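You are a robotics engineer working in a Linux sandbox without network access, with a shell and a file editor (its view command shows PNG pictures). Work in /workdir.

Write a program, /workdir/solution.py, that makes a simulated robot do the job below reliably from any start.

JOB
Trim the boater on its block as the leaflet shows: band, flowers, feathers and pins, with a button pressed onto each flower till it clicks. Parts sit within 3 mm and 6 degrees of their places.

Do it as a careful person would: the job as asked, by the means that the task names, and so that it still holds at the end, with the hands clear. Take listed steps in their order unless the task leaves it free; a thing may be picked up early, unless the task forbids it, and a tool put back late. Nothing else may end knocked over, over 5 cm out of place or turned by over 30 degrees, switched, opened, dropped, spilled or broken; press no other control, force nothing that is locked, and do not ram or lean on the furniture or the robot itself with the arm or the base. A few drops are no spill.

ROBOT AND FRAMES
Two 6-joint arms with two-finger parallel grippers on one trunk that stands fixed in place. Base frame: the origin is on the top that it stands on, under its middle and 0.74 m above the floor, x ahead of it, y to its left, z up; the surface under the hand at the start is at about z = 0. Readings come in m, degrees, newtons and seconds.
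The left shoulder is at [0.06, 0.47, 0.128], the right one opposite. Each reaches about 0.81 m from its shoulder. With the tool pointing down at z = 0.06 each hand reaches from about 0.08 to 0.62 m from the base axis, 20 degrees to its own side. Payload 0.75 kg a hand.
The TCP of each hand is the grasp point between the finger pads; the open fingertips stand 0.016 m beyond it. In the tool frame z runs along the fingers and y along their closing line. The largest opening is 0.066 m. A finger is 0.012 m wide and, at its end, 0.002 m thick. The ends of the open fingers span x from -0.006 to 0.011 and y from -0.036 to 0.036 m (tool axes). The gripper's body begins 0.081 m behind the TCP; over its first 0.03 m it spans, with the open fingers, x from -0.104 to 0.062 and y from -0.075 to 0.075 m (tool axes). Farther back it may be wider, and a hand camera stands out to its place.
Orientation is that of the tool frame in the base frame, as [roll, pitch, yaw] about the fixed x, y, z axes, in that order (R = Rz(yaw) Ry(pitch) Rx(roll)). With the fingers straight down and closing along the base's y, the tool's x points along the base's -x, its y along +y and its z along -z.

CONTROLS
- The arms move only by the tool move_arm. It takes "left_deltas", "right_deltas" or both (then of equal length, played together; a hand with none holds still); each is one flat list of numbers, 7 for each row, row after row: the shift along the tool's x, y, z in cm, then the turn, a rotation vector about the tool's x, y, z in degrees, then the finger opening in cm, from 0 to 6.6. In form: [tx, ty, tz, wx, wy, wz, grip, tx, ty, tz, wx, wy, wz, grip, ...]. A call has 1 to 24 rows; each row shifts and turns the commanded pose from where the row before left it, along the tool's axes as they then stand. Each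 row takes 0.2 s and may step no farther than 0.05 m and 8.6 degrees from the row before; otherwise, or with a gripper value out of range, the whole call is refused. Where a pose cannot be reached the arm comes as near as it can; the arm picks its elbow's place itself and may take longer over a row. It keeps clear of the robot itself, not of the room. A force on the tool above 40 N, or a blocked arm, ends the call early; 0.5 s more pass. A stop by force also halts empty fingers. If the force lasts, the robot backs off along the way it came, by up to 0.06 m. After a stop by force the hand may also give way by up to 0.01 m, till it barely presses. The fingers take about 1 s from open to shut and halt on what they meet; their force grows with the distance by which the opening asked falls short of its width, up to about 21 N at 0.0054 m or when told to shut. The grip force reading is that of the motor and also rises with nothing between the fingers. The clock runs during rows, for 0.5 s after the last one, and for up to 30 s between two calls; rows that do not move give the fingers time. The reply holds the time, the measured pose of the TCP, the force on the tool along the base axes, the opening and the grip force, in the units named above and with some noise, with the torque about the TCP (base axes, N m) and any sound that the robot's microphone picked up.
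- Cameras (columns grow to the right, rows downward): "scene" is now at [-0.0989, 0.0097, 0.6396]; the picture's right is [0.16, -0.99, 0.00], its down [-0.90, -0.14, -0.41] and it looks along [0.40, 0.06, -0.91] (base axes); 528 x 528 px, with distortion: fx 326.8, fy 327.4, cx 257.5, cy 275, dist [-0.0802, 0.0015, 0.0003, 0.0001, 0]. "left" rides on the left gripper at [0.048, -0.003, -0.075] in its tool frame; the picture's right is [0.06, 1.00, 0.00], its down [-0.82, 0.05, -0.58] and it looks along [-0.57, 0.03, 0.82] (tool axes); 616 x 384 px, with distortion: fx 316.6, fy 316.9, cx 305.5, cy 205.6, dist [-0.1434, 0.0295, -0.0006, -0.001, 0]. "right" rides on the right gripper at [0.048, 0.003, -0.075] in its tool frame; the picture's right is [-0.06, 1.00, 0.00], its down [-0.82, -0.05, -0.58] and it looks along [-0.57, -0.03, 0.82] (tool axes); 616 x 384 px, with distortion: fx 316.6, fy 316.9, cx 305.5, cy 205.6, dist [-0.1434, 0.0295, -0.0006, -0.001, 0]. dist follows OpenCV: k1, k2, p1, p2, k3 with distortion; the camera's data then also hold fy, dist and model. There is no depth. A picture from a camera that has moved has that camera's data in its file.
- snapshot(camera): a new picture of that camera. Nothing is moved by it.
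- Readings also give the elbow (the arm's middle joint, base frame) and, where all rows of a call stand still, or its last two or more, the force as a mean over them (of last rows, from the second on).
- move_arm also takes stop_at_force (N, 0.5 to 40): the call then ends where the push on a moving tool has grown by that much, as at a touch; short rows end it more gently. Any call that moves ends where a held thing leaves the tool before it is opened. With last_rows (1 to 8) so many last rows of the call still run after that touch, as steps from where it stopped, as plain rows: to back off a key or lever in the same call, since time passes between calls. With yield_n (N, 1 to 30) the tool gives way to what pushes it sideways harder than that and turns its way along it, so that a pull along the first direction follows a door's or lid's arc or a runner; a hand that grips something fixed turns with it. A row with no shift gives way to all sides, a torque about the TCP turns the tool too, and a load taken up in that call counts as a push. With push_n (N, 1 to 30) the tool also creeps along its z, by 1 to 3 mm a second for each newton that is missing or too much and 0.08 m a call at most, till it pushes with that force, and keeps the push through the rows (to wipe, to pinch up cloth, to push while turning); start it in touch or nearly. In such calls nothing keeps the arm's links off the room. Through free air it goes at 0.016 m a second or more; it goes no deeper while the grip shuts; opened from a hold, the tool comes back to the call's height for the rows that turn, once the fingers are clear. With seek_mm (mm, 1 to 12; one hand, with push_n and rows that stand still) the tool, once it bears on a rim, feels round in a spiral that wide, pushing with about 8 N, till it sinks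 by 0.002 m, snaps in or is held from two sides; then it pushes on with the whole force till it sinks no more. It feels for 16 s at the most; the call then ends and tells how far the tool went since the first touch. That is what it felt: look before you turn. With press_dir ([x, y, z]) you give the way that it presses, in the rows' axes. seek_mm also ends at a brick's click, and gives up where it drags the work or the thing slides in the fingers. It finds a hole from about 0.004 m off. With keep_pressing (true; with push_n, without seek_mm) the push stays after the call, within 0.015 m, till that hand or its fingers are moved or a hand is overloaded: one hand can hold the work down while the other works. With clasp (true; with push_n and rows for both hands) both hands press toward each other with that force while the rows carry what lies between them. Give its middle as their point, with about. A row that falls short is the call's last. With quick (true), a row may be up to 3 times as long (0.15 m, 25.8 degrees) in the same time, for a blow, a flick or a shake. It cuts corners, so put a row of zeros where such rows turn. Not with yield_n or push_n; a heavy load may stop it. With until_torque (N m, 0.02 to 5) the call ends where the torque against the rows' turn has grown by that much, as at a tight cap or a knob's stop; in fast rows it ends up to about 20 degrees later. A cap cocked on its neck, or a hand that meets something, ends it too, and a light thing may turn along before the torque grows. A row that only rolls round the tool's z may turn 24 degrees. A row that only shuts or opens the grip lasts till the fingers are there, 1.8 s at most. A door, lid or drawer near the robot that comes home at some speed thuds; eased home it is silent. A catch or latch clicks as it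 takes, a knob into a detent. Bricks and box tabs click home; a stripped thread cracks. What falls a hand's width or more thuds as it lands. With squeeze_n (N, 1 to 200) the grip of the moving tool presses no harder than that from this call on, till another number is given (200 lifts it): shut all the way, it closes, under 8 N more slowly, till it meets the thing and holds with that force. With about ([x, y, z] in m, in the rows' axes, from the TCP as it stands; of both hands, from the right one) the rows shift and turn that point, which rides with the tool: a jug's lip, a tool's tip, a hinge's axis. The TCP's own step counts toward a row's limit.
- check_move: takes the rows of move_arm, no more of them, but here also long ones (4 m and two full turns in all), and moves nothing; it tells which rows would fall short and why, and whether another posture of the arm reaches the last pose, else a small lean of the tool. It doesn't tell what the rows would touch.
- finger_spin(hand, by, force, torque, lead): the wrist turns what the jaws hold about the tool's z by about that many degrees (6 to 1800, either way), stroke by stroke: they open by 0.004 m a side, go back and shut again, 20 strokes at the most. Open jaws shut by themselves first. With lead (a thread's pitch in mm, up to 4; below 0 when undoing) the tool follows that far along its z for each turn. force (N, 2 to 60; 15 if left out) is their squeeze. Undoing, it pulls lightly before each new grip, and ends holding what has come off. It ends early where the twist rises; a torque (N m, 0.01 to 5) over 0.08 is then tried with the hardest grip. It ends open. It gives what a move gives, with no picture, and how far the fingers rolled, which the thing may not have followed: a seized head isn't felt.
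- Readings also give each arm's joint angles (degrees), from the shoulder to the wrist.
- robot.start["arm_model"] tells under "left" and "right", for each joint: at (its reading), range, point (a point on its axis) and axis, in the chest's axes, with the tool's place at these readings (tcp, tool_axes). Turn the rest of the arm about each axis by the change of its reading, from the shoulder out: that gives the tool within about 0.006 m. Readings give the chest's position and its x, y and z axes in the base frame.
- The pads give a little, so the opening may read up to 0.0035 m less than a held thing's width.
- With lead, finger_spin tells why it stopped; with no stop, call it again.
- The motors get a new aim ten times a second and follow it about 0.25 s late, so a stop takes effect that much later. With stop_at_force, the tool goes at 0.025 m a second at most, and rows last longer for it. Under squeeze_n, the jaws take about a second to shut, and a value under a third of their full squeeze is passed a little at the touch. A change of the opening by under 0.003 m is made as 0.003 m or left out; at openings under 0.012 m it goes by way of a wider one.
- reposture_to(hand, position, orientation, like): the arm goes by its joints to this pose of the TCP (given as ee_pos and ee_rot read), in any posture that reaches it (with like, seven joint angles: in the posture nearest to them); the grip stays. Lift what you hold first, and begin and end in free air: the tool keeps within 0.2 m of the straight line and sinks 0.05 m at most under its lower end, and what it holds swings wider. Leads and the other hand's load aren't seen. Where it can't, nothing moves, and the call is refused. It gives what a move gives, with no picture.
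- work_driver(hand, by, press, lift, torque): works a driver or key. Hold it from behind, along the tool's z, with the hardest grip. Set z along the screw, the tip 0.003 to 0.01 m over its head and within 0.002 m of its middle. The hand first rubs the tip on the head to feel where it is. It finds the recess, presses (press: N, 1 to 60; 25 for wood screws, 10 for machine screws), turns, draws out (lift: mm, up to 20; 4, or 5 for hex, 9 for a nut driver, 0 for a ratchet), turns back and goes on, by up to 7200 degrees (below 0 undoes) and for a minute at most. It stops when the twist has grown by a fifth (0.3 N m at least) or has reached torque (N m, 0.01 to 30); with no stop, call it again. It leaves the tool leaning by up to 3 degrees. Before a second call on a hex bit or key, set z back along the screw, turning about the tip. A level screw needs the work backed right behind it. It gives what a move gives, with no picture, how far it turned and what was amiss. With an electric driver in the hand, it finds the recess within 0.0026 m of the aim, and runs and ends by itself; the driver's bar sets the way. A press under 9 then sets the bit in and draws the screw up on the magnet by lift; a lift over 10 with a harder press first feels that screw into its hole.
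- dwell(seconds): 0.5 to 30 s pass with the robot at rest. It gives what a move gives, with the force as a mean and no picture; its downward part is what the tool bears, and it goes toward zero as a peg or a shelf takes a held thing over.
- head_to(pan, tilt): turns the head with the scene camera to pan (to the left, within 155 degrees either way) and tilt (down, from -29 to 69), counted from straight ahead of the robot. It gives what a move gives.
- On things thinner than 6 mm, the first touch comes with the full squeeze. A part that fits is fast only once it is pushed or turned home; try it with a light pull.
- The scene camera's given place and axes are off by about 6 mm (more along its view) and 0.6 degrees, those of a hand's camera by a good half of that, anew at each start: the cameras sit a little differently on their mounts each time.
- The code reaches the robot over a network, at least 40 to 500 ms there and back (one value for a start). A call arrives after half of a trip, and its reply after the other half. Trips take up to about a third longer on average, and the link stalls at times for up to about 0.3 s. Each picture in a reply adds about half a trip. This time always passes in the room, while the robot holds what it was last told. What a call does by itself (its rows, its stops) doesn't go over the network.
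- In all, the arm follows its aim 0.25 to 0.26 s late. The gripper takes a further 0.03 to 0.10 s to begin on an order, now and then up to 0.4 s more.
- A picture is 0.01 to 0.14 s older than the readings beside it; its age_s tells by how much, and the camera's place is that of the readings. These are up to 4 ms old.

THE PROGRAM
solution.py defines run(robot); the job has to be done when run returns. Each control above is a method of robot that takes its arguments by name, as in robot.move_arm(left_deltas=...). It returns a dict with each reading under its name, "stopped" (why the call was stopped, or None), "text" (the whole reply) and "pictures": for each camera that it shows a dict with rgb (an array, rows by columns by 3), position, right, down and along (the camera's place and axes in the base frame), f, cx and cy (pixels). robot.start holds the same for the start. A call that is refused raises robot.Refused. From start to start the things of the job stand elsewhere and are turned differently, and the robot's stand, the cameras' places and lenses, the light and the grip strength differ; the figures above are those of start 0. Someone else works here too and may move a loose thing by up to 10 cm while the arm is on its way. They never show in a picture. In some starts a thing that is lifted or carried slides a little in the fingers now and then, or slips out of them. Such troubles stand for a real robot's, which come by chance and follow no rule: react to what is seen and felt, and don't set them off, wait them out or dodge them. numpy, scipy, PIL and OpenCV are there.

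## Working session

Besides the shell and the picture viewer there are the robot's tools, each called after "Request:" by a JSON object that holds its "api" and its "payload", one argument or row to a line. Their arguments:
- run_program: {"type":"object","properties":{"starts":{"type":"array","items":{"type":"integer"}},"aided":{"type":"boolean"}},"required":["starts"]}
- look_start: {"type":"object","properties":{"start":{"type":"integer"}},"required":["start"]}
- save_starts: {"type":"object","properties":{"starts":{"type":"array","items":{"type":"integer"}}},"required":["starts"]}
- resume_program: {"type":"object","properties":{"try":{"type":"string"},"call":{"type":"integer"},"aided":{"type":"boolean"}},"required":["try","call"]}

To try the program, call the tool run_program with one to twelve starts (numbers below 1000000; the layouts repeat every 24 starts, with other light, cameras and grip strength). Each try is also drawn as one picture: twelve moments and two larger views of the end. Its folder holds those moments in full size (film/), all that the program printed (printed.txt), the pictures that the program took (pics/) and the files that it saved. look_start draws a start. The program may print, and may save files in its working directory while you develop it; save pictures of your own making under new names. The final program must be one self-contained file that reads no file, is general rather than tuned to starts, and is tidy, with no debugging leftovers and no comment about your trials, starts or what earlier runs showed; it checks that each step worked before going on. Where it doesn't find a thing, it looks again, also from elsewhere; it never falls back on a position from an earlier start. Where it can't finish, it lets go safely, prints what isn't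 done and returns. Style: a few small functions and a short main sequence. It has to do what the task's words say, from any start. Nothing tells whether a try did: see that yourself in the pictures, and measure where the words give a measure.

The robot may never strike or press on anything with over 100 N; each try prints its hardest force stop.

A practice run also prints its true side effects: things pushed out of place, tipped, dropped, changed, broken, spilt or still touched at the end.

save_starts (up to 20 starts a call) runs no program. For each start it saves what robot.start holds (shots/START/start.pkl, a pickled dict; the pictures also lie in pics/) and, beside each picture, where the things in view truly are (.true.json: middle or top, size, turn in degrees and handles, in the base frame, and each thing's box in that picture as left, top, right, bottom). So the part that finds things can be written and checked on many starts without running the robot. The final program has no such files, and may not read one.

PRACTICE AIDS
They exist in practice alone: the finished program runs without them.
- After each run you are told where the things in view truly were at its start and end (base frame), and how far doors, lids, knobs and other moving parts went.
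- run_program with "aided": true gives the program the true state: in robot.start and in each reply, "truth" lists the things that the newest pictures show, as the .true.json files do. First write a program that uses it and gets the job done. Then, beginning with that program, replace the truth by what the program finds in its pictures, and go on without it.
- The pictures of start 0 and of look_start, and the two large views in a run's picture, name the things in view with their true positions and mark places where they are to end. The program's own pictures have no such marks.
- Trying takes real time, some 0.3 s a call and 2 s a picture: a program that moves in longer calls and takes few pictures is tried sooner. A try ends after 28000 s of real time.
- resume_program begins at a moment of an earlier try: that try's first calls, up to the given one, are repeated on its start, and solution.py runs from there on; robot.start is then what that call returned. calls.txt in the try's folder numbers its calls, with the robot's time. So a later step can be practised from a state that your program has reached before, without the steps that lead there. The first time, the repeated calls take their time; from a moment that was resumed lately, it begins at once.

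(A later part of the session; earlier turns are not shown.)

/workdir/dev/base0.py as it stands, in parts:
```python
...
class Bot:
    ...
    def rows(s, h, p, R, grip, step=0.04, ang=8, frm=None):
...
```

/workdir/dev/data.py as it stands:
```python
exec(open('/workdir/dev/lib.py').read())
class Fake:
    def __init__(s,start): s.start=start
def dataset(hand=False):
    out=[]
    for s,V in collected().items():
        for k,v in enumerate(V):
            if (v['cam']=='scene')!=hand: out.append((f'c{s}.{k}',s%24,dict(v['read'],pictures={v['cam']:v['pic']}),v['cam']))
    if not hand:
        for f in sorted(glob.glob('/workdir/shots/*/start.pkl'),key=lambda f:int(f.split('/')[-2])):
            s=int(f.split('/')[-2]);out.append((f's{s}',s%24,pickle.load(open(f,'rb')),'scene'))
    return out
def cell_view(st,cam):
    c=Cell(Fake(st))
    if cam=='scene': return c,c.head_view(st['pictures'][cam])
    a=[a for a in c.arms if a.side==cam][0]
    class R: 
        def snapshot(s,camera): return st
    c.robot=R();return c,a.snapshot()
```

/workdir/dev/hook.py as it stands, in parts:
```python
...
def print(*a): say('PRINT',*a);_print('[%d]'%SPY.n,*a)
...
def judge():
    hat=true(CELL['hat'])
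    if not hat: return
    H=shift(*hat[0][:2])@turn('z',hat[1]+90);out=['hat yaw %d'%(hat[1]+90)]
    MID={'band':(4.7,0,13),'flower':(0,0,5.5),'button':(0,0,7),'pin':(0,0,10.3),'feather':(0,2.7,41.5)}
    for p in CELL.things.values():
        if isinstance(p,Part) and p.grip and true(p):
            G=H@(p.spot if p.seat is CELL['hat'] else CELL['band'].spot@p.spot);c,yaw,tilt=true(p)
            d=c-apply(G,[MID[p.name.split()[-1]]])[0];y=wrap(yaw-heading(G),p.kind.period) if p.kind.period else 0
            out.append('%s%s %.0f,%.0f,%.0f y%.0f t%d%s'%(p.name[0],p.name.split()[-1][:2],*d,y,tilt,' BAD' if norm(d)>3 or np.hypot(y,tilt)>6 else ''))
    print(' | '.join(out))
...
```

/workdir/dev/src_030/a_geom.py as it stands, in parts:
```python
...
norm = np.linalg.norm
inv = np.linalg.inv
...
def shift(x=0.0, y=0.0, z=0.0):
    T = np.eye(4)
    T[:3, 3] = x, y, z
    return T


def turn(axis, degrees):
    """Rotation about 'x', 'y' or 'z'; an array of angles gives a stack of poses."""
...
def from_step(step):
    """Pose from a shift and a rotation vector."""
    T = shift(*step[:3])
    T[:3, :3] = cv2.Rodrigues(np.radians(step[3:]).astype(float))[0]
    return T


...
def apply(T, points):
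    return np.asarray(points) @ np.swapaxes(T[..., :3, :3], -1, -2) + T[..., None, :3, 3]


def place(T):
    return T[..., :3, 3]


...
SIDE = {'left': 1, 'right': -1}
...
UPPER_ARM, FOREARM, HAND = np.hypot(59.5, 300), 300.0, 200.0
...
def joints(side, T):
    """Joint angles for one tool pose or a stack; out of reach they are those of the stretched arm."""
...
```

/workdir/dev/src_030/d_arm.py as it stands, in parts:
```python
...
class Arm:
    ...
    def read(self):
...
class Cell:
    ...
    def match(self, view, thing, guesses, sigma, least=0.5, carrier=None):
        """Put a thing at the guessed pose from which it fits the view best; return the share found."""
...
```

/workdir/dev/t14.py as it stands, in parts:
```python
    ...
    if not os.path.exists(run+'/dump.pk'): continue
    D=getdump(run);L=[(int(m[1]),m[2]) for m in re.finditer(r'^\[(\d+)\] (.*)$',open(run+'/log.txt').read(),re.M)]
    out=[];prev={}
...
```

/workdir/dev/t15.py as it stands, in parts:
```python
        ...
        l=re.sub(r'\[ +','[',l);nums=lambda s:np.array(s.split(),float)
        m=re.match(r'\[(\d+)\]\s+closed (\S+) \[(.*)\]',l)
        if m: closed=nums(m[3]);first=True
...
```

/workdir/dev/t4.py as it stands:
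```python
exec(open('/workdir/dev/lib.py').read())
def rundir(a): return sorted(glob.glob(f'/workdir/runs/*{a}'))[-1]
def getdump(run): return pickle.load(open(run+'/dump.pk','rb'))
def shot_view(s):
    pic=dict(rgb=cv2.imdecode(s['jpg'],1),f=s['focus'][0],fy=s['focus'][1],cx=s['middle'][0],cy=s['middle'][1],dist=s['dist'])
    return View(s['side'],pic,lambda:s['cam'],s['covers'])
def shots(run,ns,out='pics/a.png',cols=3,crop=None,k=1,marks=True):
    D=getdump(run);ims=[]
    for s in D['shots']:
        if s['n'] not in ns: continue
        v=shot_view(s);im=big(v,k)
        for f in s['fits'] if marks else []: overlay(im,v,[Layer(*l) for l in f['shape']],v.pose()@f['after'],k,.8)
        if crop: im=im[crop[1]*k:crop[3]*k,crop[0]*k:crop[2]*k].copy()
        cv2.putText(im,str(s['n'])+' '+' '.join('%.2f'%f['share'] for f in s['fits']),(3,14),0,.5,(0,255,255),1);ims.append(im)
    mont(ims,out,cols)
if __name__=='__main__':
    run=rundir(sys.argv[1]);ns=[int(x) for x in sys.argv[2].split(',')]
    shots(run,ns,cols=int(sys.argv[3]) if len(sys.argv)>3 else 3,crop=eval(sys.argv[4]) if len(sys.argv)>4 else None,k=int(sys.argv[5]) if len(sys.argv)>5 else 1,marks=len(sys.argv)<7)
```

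View /workdir/pics/a.png

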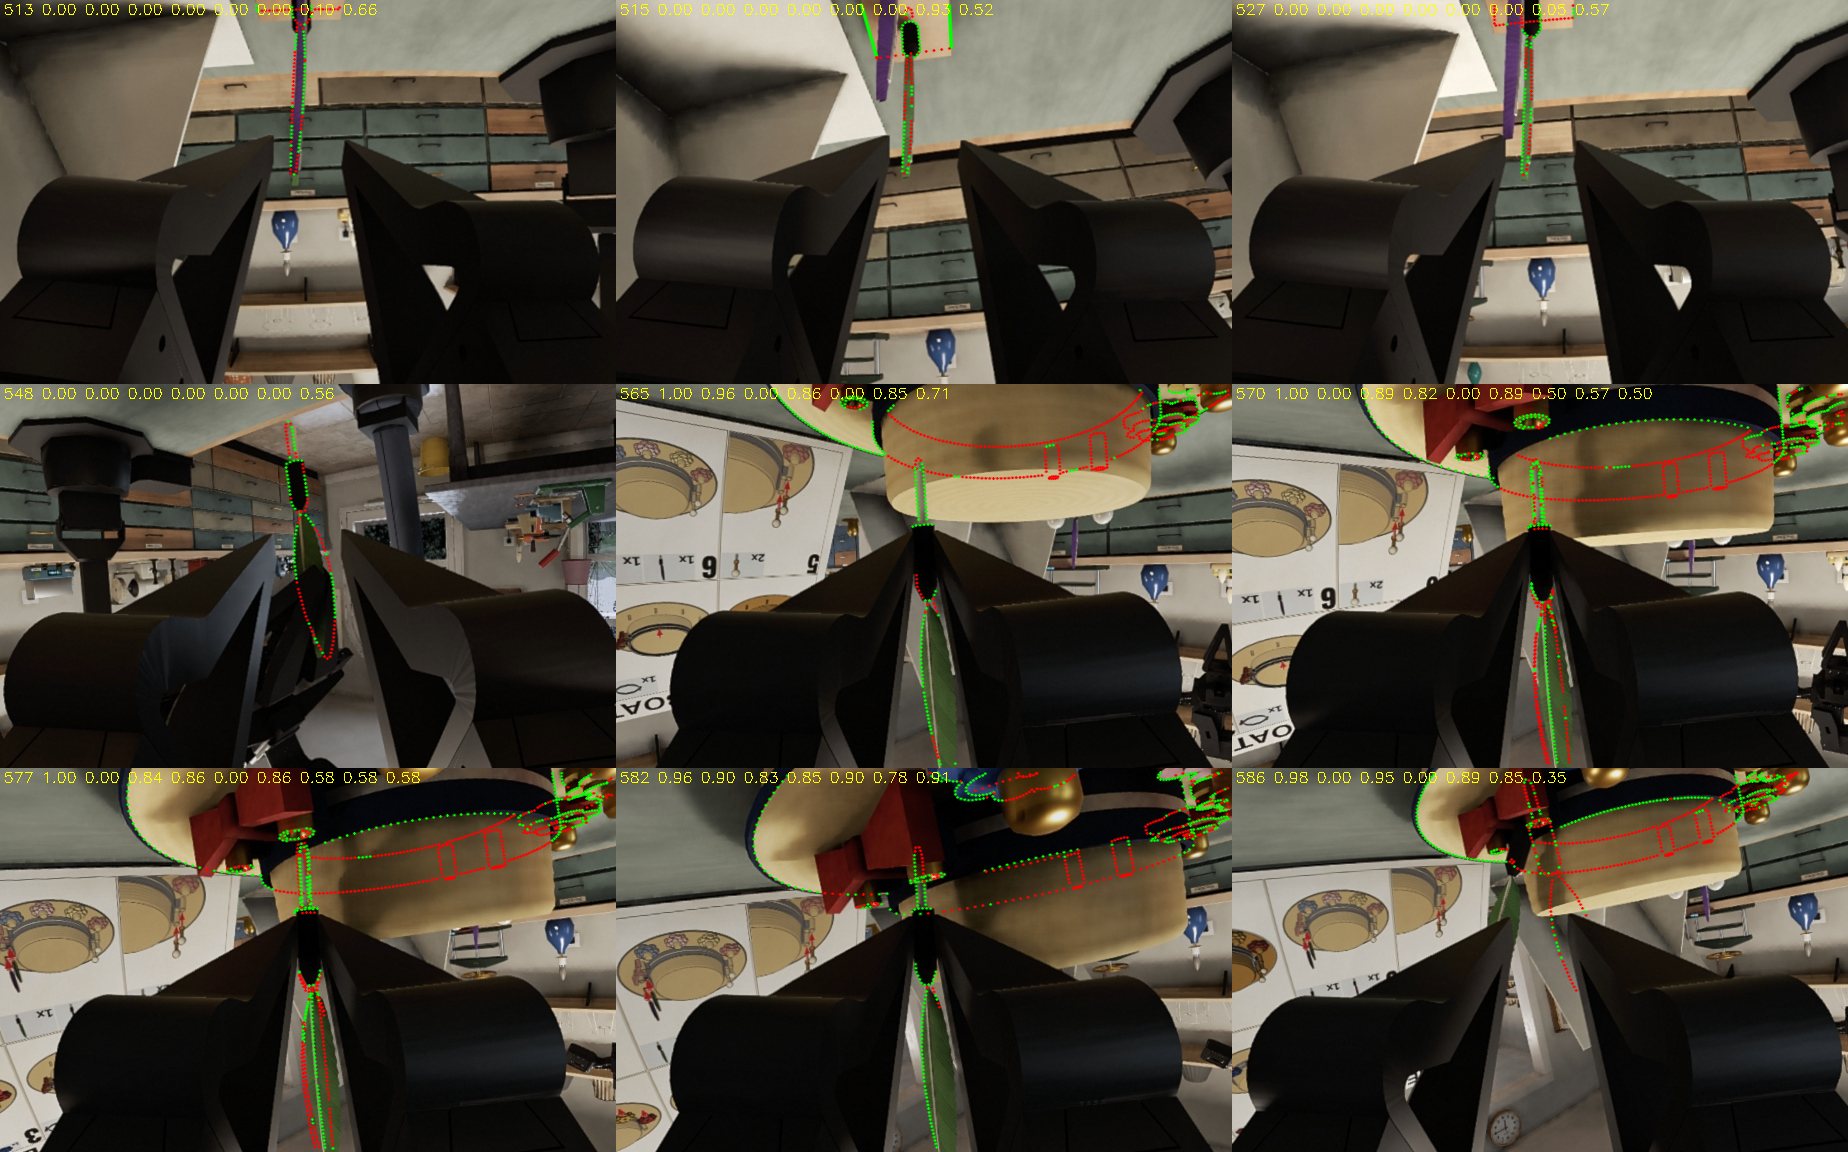

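```bash
cd /workdir && cat > dev/t17.py <<'P'
# per call: commanded and reached joints, wrist point
exec(open('/workdir/dev/t4.py').read().split("if __name__")[0])
run=rundir(sys.argv[1]);a,b=int(sys.argv[2]),int(sys.argv[3]);names=sys.argv[4:]
np.set_printoptions(precision=2,suppress=True,linewidth=220)
def P(r,h):
    T=shift(*np.multiply(r[h+'_ee_pos'],1000));T[:3,:3]=Rotation.from_euler('xyz',r[h+'_ee_rot'],degrees=True).as_matrix();return T
D=getdump(run);cmd={h:P(D['start'],h) for h in SIDE};last={}
for n,name,kw,r in D['log']:
    for h in SIDE:
        if h+'_deltas' in kw:
            c0=cmd[h]
            for d in np.reshape(kw[h+'_deltas'],(-1,7)): cmd[h]=cmd[h]@from_step(np.r_[d[:3]*10,d[3:6]])
            if r.get('stopped'): cmd[h]=P(r,h)
            q=joints(h,P(r,h))
            if a<=n<=b:
                tr=' '.join(f"{np.array(t['centre'])*1e3} {t['yaw']} {t['tilt']}" for t in r.get('truth') or [] if any(x in t['name'] for x in names))
                print(n,'dcmd',joints(h,cmd[h])-joints(h,c0),'dq',q-last[h],'W',apply(P(r,h),[(0,0,-HAND)])[0].round(1),tr)
            last[h]=q
print(last)
P
python3 dev/t17.py 031_start123 565 583 green | sed -E 's/ +/ /g'
```

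```text
566 dcmd [ -1.23 2.52 1.85 -14.53 1.74 15.48] dq [ -0.88 2.42 1.76 -14.26 1.35 15.3 ] W [ 139.3 -249.3 210.8] [ 276. -118. 138.] 10.0 1
567 dcmd [-0.25 1.19 0.51 -2.62 1.07 2.85] dq [-0.43 1.03 0.63 -3.38 0.81 3.4 ] W [ 140.6 -250.9 204.4] [ 277. -120. 132.] 10.0 1
568 dcmd [ 0. 0.67 0.23 -1.37 0.67 1.88] dq [-0.1 0.79 0.31 -1.36 0.71 1.94] W [ 140.9 -251.3 200.1] [ 278. -121. 127.] 10.0 1
569 dcmd [ 0. 0.46 0.15 -1.41 0.39 1.63] dq [-0.04 0.25 0.03 -0.18 0.03 0.45] W [ 141.1 -251.1 199. ] [ 278. -121. 125.] 10.0 1
571 dcmd [ 0.01 0.8 0.25 -1.29 1.08 6.09] dq [ 0.05 0.7 0.21 -1.94 0.94 6.39] W [ 140.9 -251.1 195.5] [ 280. -122. 123.] 8.0 5
572 dcmd [ 0. 0.69 0.2 -0.41 0.7 1.56] dq [-0.02 0.86 0.21 -0.9 0.98 2.1 ] W [ 141. -251. 191.3] [ 281. -123. 119.] 7.0 6
573 dcmd [ 0. 0.43 0.12 -0.36 0.18 0.61] dq [ 0.01 0.54 0.18 -0.38 0.55 0.81] W [ 140.9 -251.2 188.5] [ 282. -124. 116.] 7.0 6
574 dcmd [-0. -0.2 -0.11 -0.15 -0.3 0.05] dq [-0.01 -0.1 0.02 0.94 -0.38 -1.01] W [ 140.9 -251.4 188.9] [ 282. -125. 115.] 7.0 6
575 dcmd [-0. -0.14 -0.08 -0.98 0.16 0.92] dq [ 0. 0.04 0.02 -2.22 0.1 2.06] W [ 140.9 -251.4 188.7] [ 280. -122. 117.] 8.0 6
576 dcmd [ 0. -0.1 -0.05 1.03 0.1 -0.91] dq [ 0.04 0.02 -0.03 1.22 -0.01 -1.05] W [ 140.8 -251.2 188.7] [ 281. -123. 116.] 7.0 6
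578 dcmd [ 0.01 1.68 0.55 -1.47 1.37 4.49] dq [-0.05 1.06 0.18 -1.51 1.25 4.43] W [ 141.1 -251. 183.8] [ 283. -125. 112.] 6.0 8
579 dcmd [ 0. 1.26 0.28 -1.14 0.87 1.91] dq [-0.01 1.29 0.4 -0.74 0.99 1.62] W [ 140.9 -251.5 177.4] [ 283. -127. 104.] 6.0 8
580 dcmd [ 0. 0.75 0.15 -1.58 0.7 1.77] dq [-0.01 0.87 0.27 -2.52 0.68 2.53] W [ 140.8 -251.9 173.1] [ 281. -126. 100.] 6.0 9
581 dcmd [ 0. -0.2 -0.11 0.49 0.27 -0.12] dq [-0.02 -0.09 0.01 0.8 0.27 -0.31] W [ 140.8 -252.1 173.5] [ 283. -127. 101.] 6.0 9
583 dcmd [0. 0. 0. 0. 0. 0.] dq [ 0. 0.04 0.02 0.19 0.04 -0.24] W [ 140.8 -252.1 173.2] [ 302. -133. 84.] -6.0 30
{'left': array([ 7.66, -42.15, 121.16, -1.33, 100.52, 10.12]), 'right': array([-13.18, -41.37, 117.68, -0.78, 102.84, -10.25])}
```

```bash
cd /workdir && python3 dev/t4.py 031_start58 4,20,112,420,422,486 3 "(60,150,260,300)" 3; cat dev/s9.py
```

```text
# the whole survey on saved starts and on the runs' first head pictures; prints only what is amiss
exec(open('/workdir/dev/t4.py').read().split("if __name__")[0]);exec(open('/workdir/dev/data.py').read())
from multiprocessing import Pool
def cases():
    out=[(name,l,st,None) for name,l,st,cam in dataset() if name[-2:] not in ('.1','.2')]
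    for R in sorted(glob.glob('/workdir/runs/02[26-9]*')+glob.glob('/workdir/runs/0[3-9]*')):
        if not os.path.exists(R+'/dump.pk'): continue
        D=getdump(R);s=D['shots'][0];log={n:r for n,_,_,r in D['log']}
        if s['side']=='scene': out.append(('r'+R.split('start')[1],int(R.split('start')[1])%24,dict(D['start'],**log[s['n']-1]),s))
    return out
_spot=Survey.spot
def spot(s,image,height,masks,least,within=IN_REACH):
    T=_spot(s,image,height,masks,least,within)
    return T
def one(case):
    name,l,st,s=case
    if s: c=Cell(Fake(st));v=shot_view(s);v.camera=None;v.pose=lambda:s['cam']@from_step(c.belief['scene'])
    else: c,v=cell_view(st,'scene')
    leaflet(c);survey(c,v);tr=truth_of(l);line='';im=big(v,1).copy()
    for t in c.things.values():
        kind=t.name.split()[-1]
        if t.carrier: continue
        if t.located(): overlay(im,v,t.shape,t.pose())
        if 'easel' in t.name: continue
        if not t.located(): line+=f' {t.name} missing |';continue
        cand=[x for x in tr if {'hat':'boater','flower':t.name.split()[0]+' felt'}.get(kind,kind) in x['name']]
        if not cand: continue
        x=min(cand,key=lambda x:norm((x['p']-place(t.pose()))[:2]));e=norm((x['p']-place(t.pose()))[:2])
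        dy=wrap(heading(t.pose())-x['yaw'],360) if kind in('band','holder') else 0
        if e>22 or abs(dy)>12: line+=f' {t.name} WRONG e{e:.0f} y{dy:.0f} |'
    cv2.putText(im,name,(3,80),0,.6,(0,255,255),2)
    return name,line,im[60:420]
if __name__=='__main__':
    C=[c for c in cases() if len(sys.argv)<2 or c[0] in sys.argv[1:]]
    with Pool(os.cpu_count()) as p: R=p.map(one,C)
    bad=[r for r in R if r[1] or len(sys.argv)>1];print(len(R),'pictures')
    for r in bad: print(r[0],r[1])
    if bad: mont([r[2] for r in bad[:9]],'pics/a.png',3)
```

View /workdir/pics/a.png

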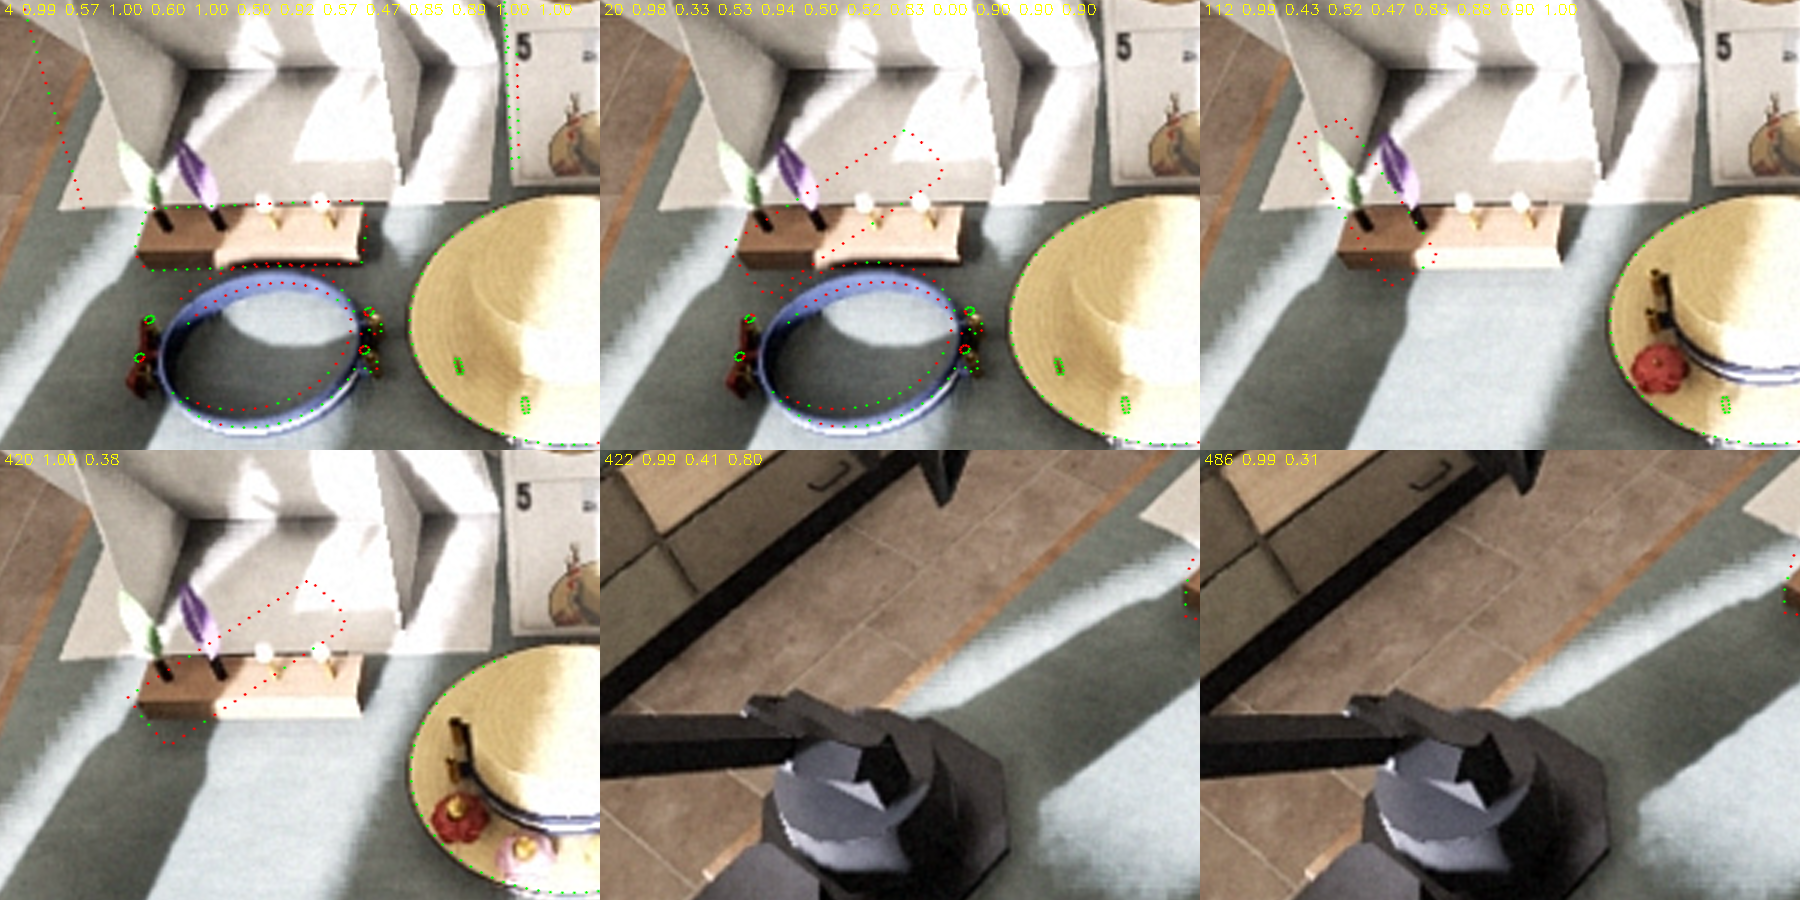

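```bash
cd /workdir && grep -h "first .*feather\|glance l.*feather" runs/031_*/log.txt runs/030_*/log.txt | sed -E 's/ 0\.[0-4][0-9]\(0\.0\)/ ./g' | awk '{for(i=4;i<=NF;i++) if($i=="feather"){printf "%s%s:%s ", substr($2,1,1),substr($(i-1),1,1),$(i-2)}}'; echo; grep -h "GRIP.*feather\|meeting" runs/031_*/log.txt | awk '{print $2,($2=="GRIP"?$3" "$5" "$6:$3)}' | sort | uniq -c | tr '\n' ';'; python3 dev/t4.py 031_start123 515,527,529 3 "(220,0,380,220)" 3 nomarks; cp pics/a.png pics/b.png;  python3 dev/t4.py 031_start123 515,527,529 3 "(220,0,380,220)" 3; python3 -c "
import cv2,numpy as np
cv2.imwrite('pics/a.png',np.vstack([cv2.imread('pics/b.png'),cv2.imread('pics/a.png')]))"
```

```text
Pp:feather, fg:0.96(0.4) gg:0.86(0.2) fp:0.98(0.3) gp:0.91(0.3) fg:0.85(0.6) gg:0.77(0.7) fp:0.97(0.8) gp:0.90(0.4) Pp:feather, fg:0.98(0.3) gg:0.93(0.3) fp:0.98(0.4) gp:0.95(0.3) fg:0.81(1.3) fg:0.95(1.4) gg:0.92(0.5) fp:0.99(1.0) gp:0.93(0.4) gp:0.81(0.8) gp:0.73(0.1) fg:0.91(0.8) gg:0.95(0.9) fp:0.98(0.4) gp:0.94(0.3) fg:0.50(1.2) gg:0.57(0.5) fp:0.74(0.2) gp:0.78(0.3) fg:0.66(1.7) fg:0.52(5.3) gg:. fg:0.57(3.7) gg:0.43(1.4) fg:0.90(1.2) gg:0.61(0.3) Pg:pin, fg:0.74(0.7) fg:0.73(0.8) gg:0.66(0.6) fp:0.98(0.3) gp:0.95(0.4) gg:0.80(0.3) gg:0.75(0.3) fg:0.93(0.3) gg:0.91(0.3) fp:0.99(0.3) gp:0.95(0.4) fg:0.95(0.4) gg:0.74(0.3) gg:0.80(0.6) gg:0.76(0.1) gg:0.78(0.4) gg:0.65(0.9) fp:0.95(0.5) gp:0.91(0.3) Pp:feather, fg:0.93(0.3) gg:0.93(0.5) gg:0.79(0.4) gg:0.73(0.0) gg:0.82(0.7) gg:0.80(0.4) fp:0.98(0.6) gp:0.95(0.4) Pp:feather, fg:0.87(0.4) gg:0.90(1.0) fp:0.95(1.2) gp:0.95(0.5) fg:0.93(0.6) gg:0.80(0.5) gg:0.80(0.3) gg:0.71(0.5) fp:0.98(0.6) gp:0.93(0.4) gg:0.85(0.5) gg:0.78(0.3) fg:0.97(1.8) gg:0.92(0.4) fp:0.98(1.3) gp:0.94(0.5) Pp:feather, 
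      3 GRIP green left 2;     12 GRIP green left 3;      1 GRIP green left 5;      4 GRIP green left 6;      1 GRIP green left 7;      8 GRIP purple left 2;     11 GRIP purple left 3;      2 GRIP purple left 7;      1 meeting 15;      4 meeting 19;     10 meeting 21;
```

View /workdir/pics/a.png

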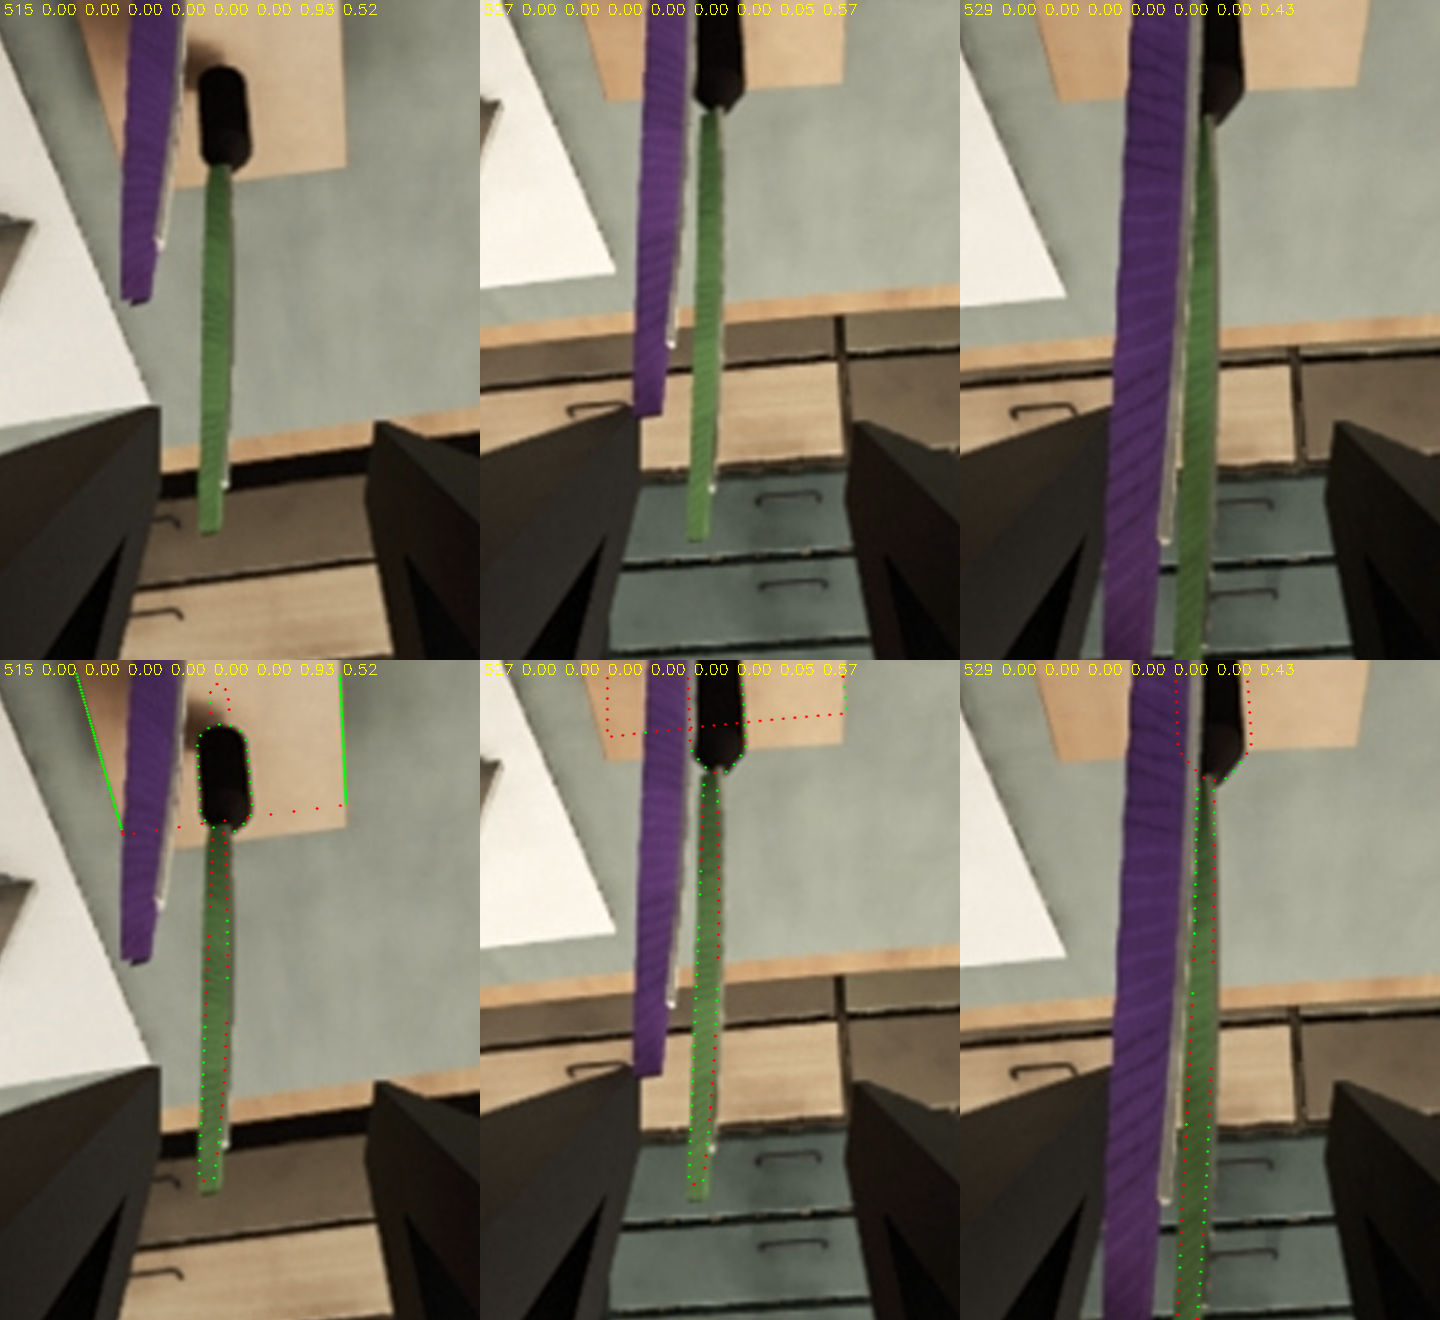

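```bash
cd /workdir && sed -i "s/'band':(4.7,0,13)/'band':(3.5,0,13)/" dev/hook.py && cat > dev/t18.py <<'P'
# the band's true offset from the hat at each change, with the step
exec(open('/workdir/dev/t4.py').read().split("if __name__")[0])
import re
for run in sorted(sum([glob.glob('/workdir/runs/'+r+'_start*') for r in sys.argv[1].split(',')],[])):
    D=getdump(run);L=[(int(m[1]),m[2]) for m in re.finditer(r'^\[(\d+)\] (.*)$',open(run+'/log.txt').read(),re.M)]
    marks={};T={}
    for k,l in L:
        if l.startswith('GRIP'): marks.setdefault(k,l.split()[1][0]+l.split()[-4][0])
    out=[];prev=None;cur='';seen=set()
    for n,name,kw,r in D['log']:
        for t in r.get('truth') or []:
            if 'band' in t['name'] or 'boater' in t['name']: T['band' in t['name']]=t
        if (n in marks and marks[n]!=cur or n==D['log'][-1][0]) and len(T)==2:
            d=(np.array(T[1]['centre'])-T[0]['centre'])*1e3+(0,3.5,0);x='%.0f,%.1f,%d'%(d[0],d[1],T[1]['yaw']-T[0]['yaw'])
            if cur and x!=prev and abs(d[0])<9: out.append(cur+' '+x);prev=x
            cur=marks.get(n)
    print(run[-12:],' | '.join(out).replace('-0,','0,'))
P
python3 dev/t18.py 030,031 | cut -c1-220
```

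```text
030_start100 bb 1,-0.5,0 | pb 1,0.5,0 | bb 1,-0.5,0 | fp 0,-0.5,0
030_start108 bb 0,0.5,0 | yf 0,-0.5,1 | pf 0,-0.5,0 | bf 0,0.5,0 | pf 0,-0.5,0
030_start110 bb 0,0.5,0 | rf 0,-0.5,0 | yf 0,0.5,1 | pf -1,-0.5,1 | bf 0,-0.5,1 | yb 1,-0.5,1 | bb 0,-0.5,0 | fp 0,0.5,0 | sp 0,-0.5,0 | gf 0,0.5,0 | pf 0,-1.5,0
030_start111 bb 0,0.5,0 | rf 0,-0.5,0 | yf 0,0.5,0 | pf 0,-1.5,2 | bf 0,-0.5,2 | rf 0,-1.5,2 | rb 2,-0.5,0 | pf -1,-1.5,0
030_start112 bb 0,-0.5,0 | rf 0,0.5,0 | yf 0,-0.5,-1 | rb 0,-0.5,0
030_start113 bb 1,0.5,0 | rf 0,-0.5,0 | yf 1,-0.5,0 | pf 1,0.5,1
030_start114 bb 1,-0.5,0 | yf 0,-0.5,0 | pf 1,-0.5,0 | bf 0,-0.5,0 | sp 1,-0.5,0 | pf 0,-1.5,0
030_start115 bb -1,0.5,0 | pf 0,-0.5,0 | fp 0,-0.5,-1 | gf 0,-2.5,-1 | pf 0,-2.5,0
030_start116 bb 0,-0.5,0 | yf -1,0.5,0 | pf 0,-0.5,0 | rb 0,0.5,0 | gf 0,-0.5,0 | pf 0,-1.5,0
/030_start58 bb 1,-0.5,0 | yf 0,-0.5,0 | pf -1,-0.5,-2 | bf 0,0.5,0
031_start111 bb 0,-0.5,0 | yf -1,-0.5,0 | pf 0,-0.5,0 | bf -1,-0.5,0 | rb 0,-0.5,0 | yb 0,0.5,0
031_start113 bb 1,-0.5,0 | yf 0,-0.5,0 | bf 1,-0.5,0 | pf 1,-1.5,0
031_start117 bb 1,-0.5,0 | rf 1,0.5,0 | yf 0,-0.5,0 | bf 0,0.5,1 | rb 0,-0.5,1 | pf 0,-2.5,1
031_start118 bb 1,-0.5,0 | yf 0,0.5,0 | pf 1,-0.5,0 | bf 1,-1.5,-1 | rf 1,-0.5,-1
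031_start119 bb 1,-0.5,0 | rf 0,-0.5,0 | yf 1,-0.5,0 | bb 0,-1.5,0 | sp 0,-0.5,0 | pf 0,-1.5,0
031_start120 bb 0,-0.5,0 | pf 0,0.5,0 | rb 0,-0.5,0
031_start121 bb 0,-0.5,0 | rf 1,-0.5,0 | yb 1,-1.5,0 | pb 1,-1.5,1 | bb 0,-0.5,0 | pf 0,-2.5,0
031_start122 bb 0,-0.5,0 | rf 0,0.5,0 | bf -1,-0.5,-1 | yb -1,-0.5,0 | pb 0,-0.5,-1 | bb 0,0.5,-1 | sp 1,0.5,-1 | pf 1,-1.5,-1
031_start123 bb 0,0.5,0 | yf -1,0.5,0 | rb -1,-0.5,-1 | bb 0,0.5,-1 | fp 1,0.5,-1 | gf 0,-0.5,-2
/031_start58 bb -1,0.5,0 | rf -1,-0.5,0 | pf 0,-0.5,0 | bf -1,-0.5,0 | fp -1,-1.5,0 | sp 0,-1.5,0
```

```bash
cd /workdir && cat > dev/t19.py <<'P'
# feathers and pins in hand: belief against truth (relative to the hat), in the tool's horizontal axes; in-hand offsets
exec(open('/workdir/dev/t4.py').read().split("if __name__")[0])
import re
np.set_printoptions(precision=1,suppress=True,linewidth=220)
kind=sys.argv[2];rows=[];MID={'feather':(0,2.7,41.5),'pin':(0,0,10.3)}[kind]
for run in sorted(sum([glob.glob('/workdir/runs/'+r+'_start*') for r in sys.argv[1].split(',')],[])):
    D=getdump(run);hats={};h=None
    for n,_,_,r in D['log']:
        h=([t for t in r.get('truth') or [] if 'boater' in t['name']] or [h])[0];hats[n]=h
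    S={s['n']:s for s in D['shots']};closed=None;first=True
    for l in open(run+'/log.txt'):
        l=re.sub(r'\[ +','[',l);nums=lambda s:np.array(s.split(),float)
        m=re.match(r'\[(\d+)\]\s+closed (\S+) \[(.*)\]',l)
        if m: closed=nums(m[3]);first=True
        m=re.match(r'\[(\d+)\]\s+hold .* (\S+) %s \[(.*?)\] yaw (\S+) tilt (\S+) TRUE \[(.*?)\] (\S+) (\S+) \| in hand \[(.*?)\] w(\S+)'%kind,l)
        if m and first and 72<nums(m[3])[2]<79:
            n=int(m[1]);s=S[n];H=s['fits'][0]['world'];Ht=shift(*np.array(hats[n]['centre'][:2])*1e3)@turn('z',hats[n]['yaw']+90)
            b=apply(s['fits'][-1]['world'],[MID])[0];t=nums(m[6])
            if norm(b-t)>15 or norm((b-place(H))[:2])>125: continue
            first=False
            e=H[:3,:3]@(apply(inv(H),[b])[0]-apply(inv(Ht),[t])[0]);u=s['cam'][:2,2]/norm(s['cam'][:2,2])
            rows.append((e[:2]@u,u[0]*e[1]-u[1]*e[0],e[2],float(m[4])-float(m[7]),float(m[5]),float(m[8]),*closed[:3],*nums(m[9])[:4],float(m[10])))
            if len(sys.argv)>3: print(run[-8:],n,m[2][0],np.array(rows[-1]))
R=np.array(rows);print(len(R),'along, across, z, dyaw, tilt believed, true, closed xyz, in hand xyz rx, width\nmean',R.mean(0),'\nsd  ',R.std(0))
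P
python3 dev/t19.py 031 feather v | sed -E 's/ +/ /g'; python3 dev/t19.py 030 feather;python3 dev/t19.py 030 pin;python3 dev/t19.py 031 pin
```

```text
start113 642 g [ 3.6 0.9 -0.5 2. 1.1 1. 0.5 -0.7 6.1 0.8 -0.9 6. -1.3 6.2]
start113 696 p [ 2.1 1.2 0.3 1. 1.1 1. -0.2 0.5 4.2 -0.2 0.5 4.7 0.2 6.4]
start117 567 g [ 4.4 -0.3 0.3 0.3 1.2 0. -0.1 0.6 3.6 0.1 0.6 3.9 -0.2 6.2]
start117 619 p [ 1.5 -2. 0.6 1.9 2.6 3. 0.1 0.1 5.6 0.1 0.2 5.4 2.5 6.5]
start119 580 g [ 5.1 0.2 0. 0.5 2.1 1. -0.3 0.5 6.1 -0.1 0.3 6.3 -0.7 8.2]
start119 630 p [ 1.2 -0.4 -0.2 -2.4 0.6 0. -0.1 -0.3 4. 0.2 -0.3 0.8 1. 7.8]
start120 535 g [ 3.2 -1.1 -0.5 0.9 2. 2. -0.2 -0.4 -0.1 0.3 -0.6 -0.3 -1.5 7.3]
start120 586 p [ 3.4 -1.2 0.3 1.9 0.5 1. 0. -0.2 -0.3 0.3 -0.3 -0.1 -1. 6.7]
start121 593 g [ 2.5 -1.1 0.2 -0.3 1.7 1. -0.1 -0.1 4.4 -0. -0.1 4.7 1.5 6.2]
start121 647 p [ 2.4 -2. 0.2 2.4 1. 1. -3.1 5.4 5.1 -2.9 5.3 5. 0.5 6.5]
start122 616 g [ 2.7 0.1 0.1 1.3 1.7 1. 0.5 -1.8 2.1 0.5 -2. 2.1 -0.7 6.7]
start122 691 p [ 2.8 -1.2 0.1 2.8 2.3 1. -0. 0.2 3.3 -0. 0. 3.2 -0.3 6.7]
start123 577 g [-6.3 -1.1 0.1 -4.8 4.8 6. 0.3 0.3 4.6 0.8 -0.2 3. -0.8 6.6]
_start58 675 g [ 3.8 -2.7 -0.3 1.1 1.5 0. -0. -0.2 0.4 0.3 -0.2 -0.2 -1.5 6.6]
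14 along, across, z, dyaw, tilt believed, true, closed xyz, in hand xyz rx, width
mean [ 2.3 -0.8 0.1 0.6 1.7 1.4 -0.2 0.3 3.5 0. 0.2 3.2 -0.2 6.8] 
sd [2.6 1.1 0.3 2. 1. 1.5 0.8 1.5 2.1 0.9 1.6 2.3 1.1 0.6]
14 along, across, z, dyaw, tilt believed, true, closed xyz, in hand xyz rx, width
mean [ -0.2   0.7  -0.2 108.7   0.4   0.8  -0.2  -0.1   0.7  -0.3   0.    0.6  -0.   13.4] 
sd   [  0.6   1.2   0.7 103.    0.1   0.6   0.4   0.2   0.8   0.4   0.4   0.9   0.6   0.2]
16 along, across, z, dyaw, tilt believed, true, closed xyz, in hand xyz rx, width
mean [ -0.1   0.8   0.1 153.8   0.5   1.1  -0.1  -0.    0.7  -0.3   0.1   0.6  -0.6  13.2] 
sd   [ 0.4  1.3  0.6 66.3  0.4  0.9  0.6  0.1  0.8  0.5  0.8  0.8  0.8  0.6]Traceback (most recent call last):
  File "/workdir/dev/t19.py", line 17, in <module>
    n=int(m[1]);s=S[n];H=s['fits'][0]['world'];Ht=shift(*np.array(hats[n]['centre'][:2])*1e3)@turn('z',hats[n]['yaw']+90)
                  ~^^^
KeyError: 730
```

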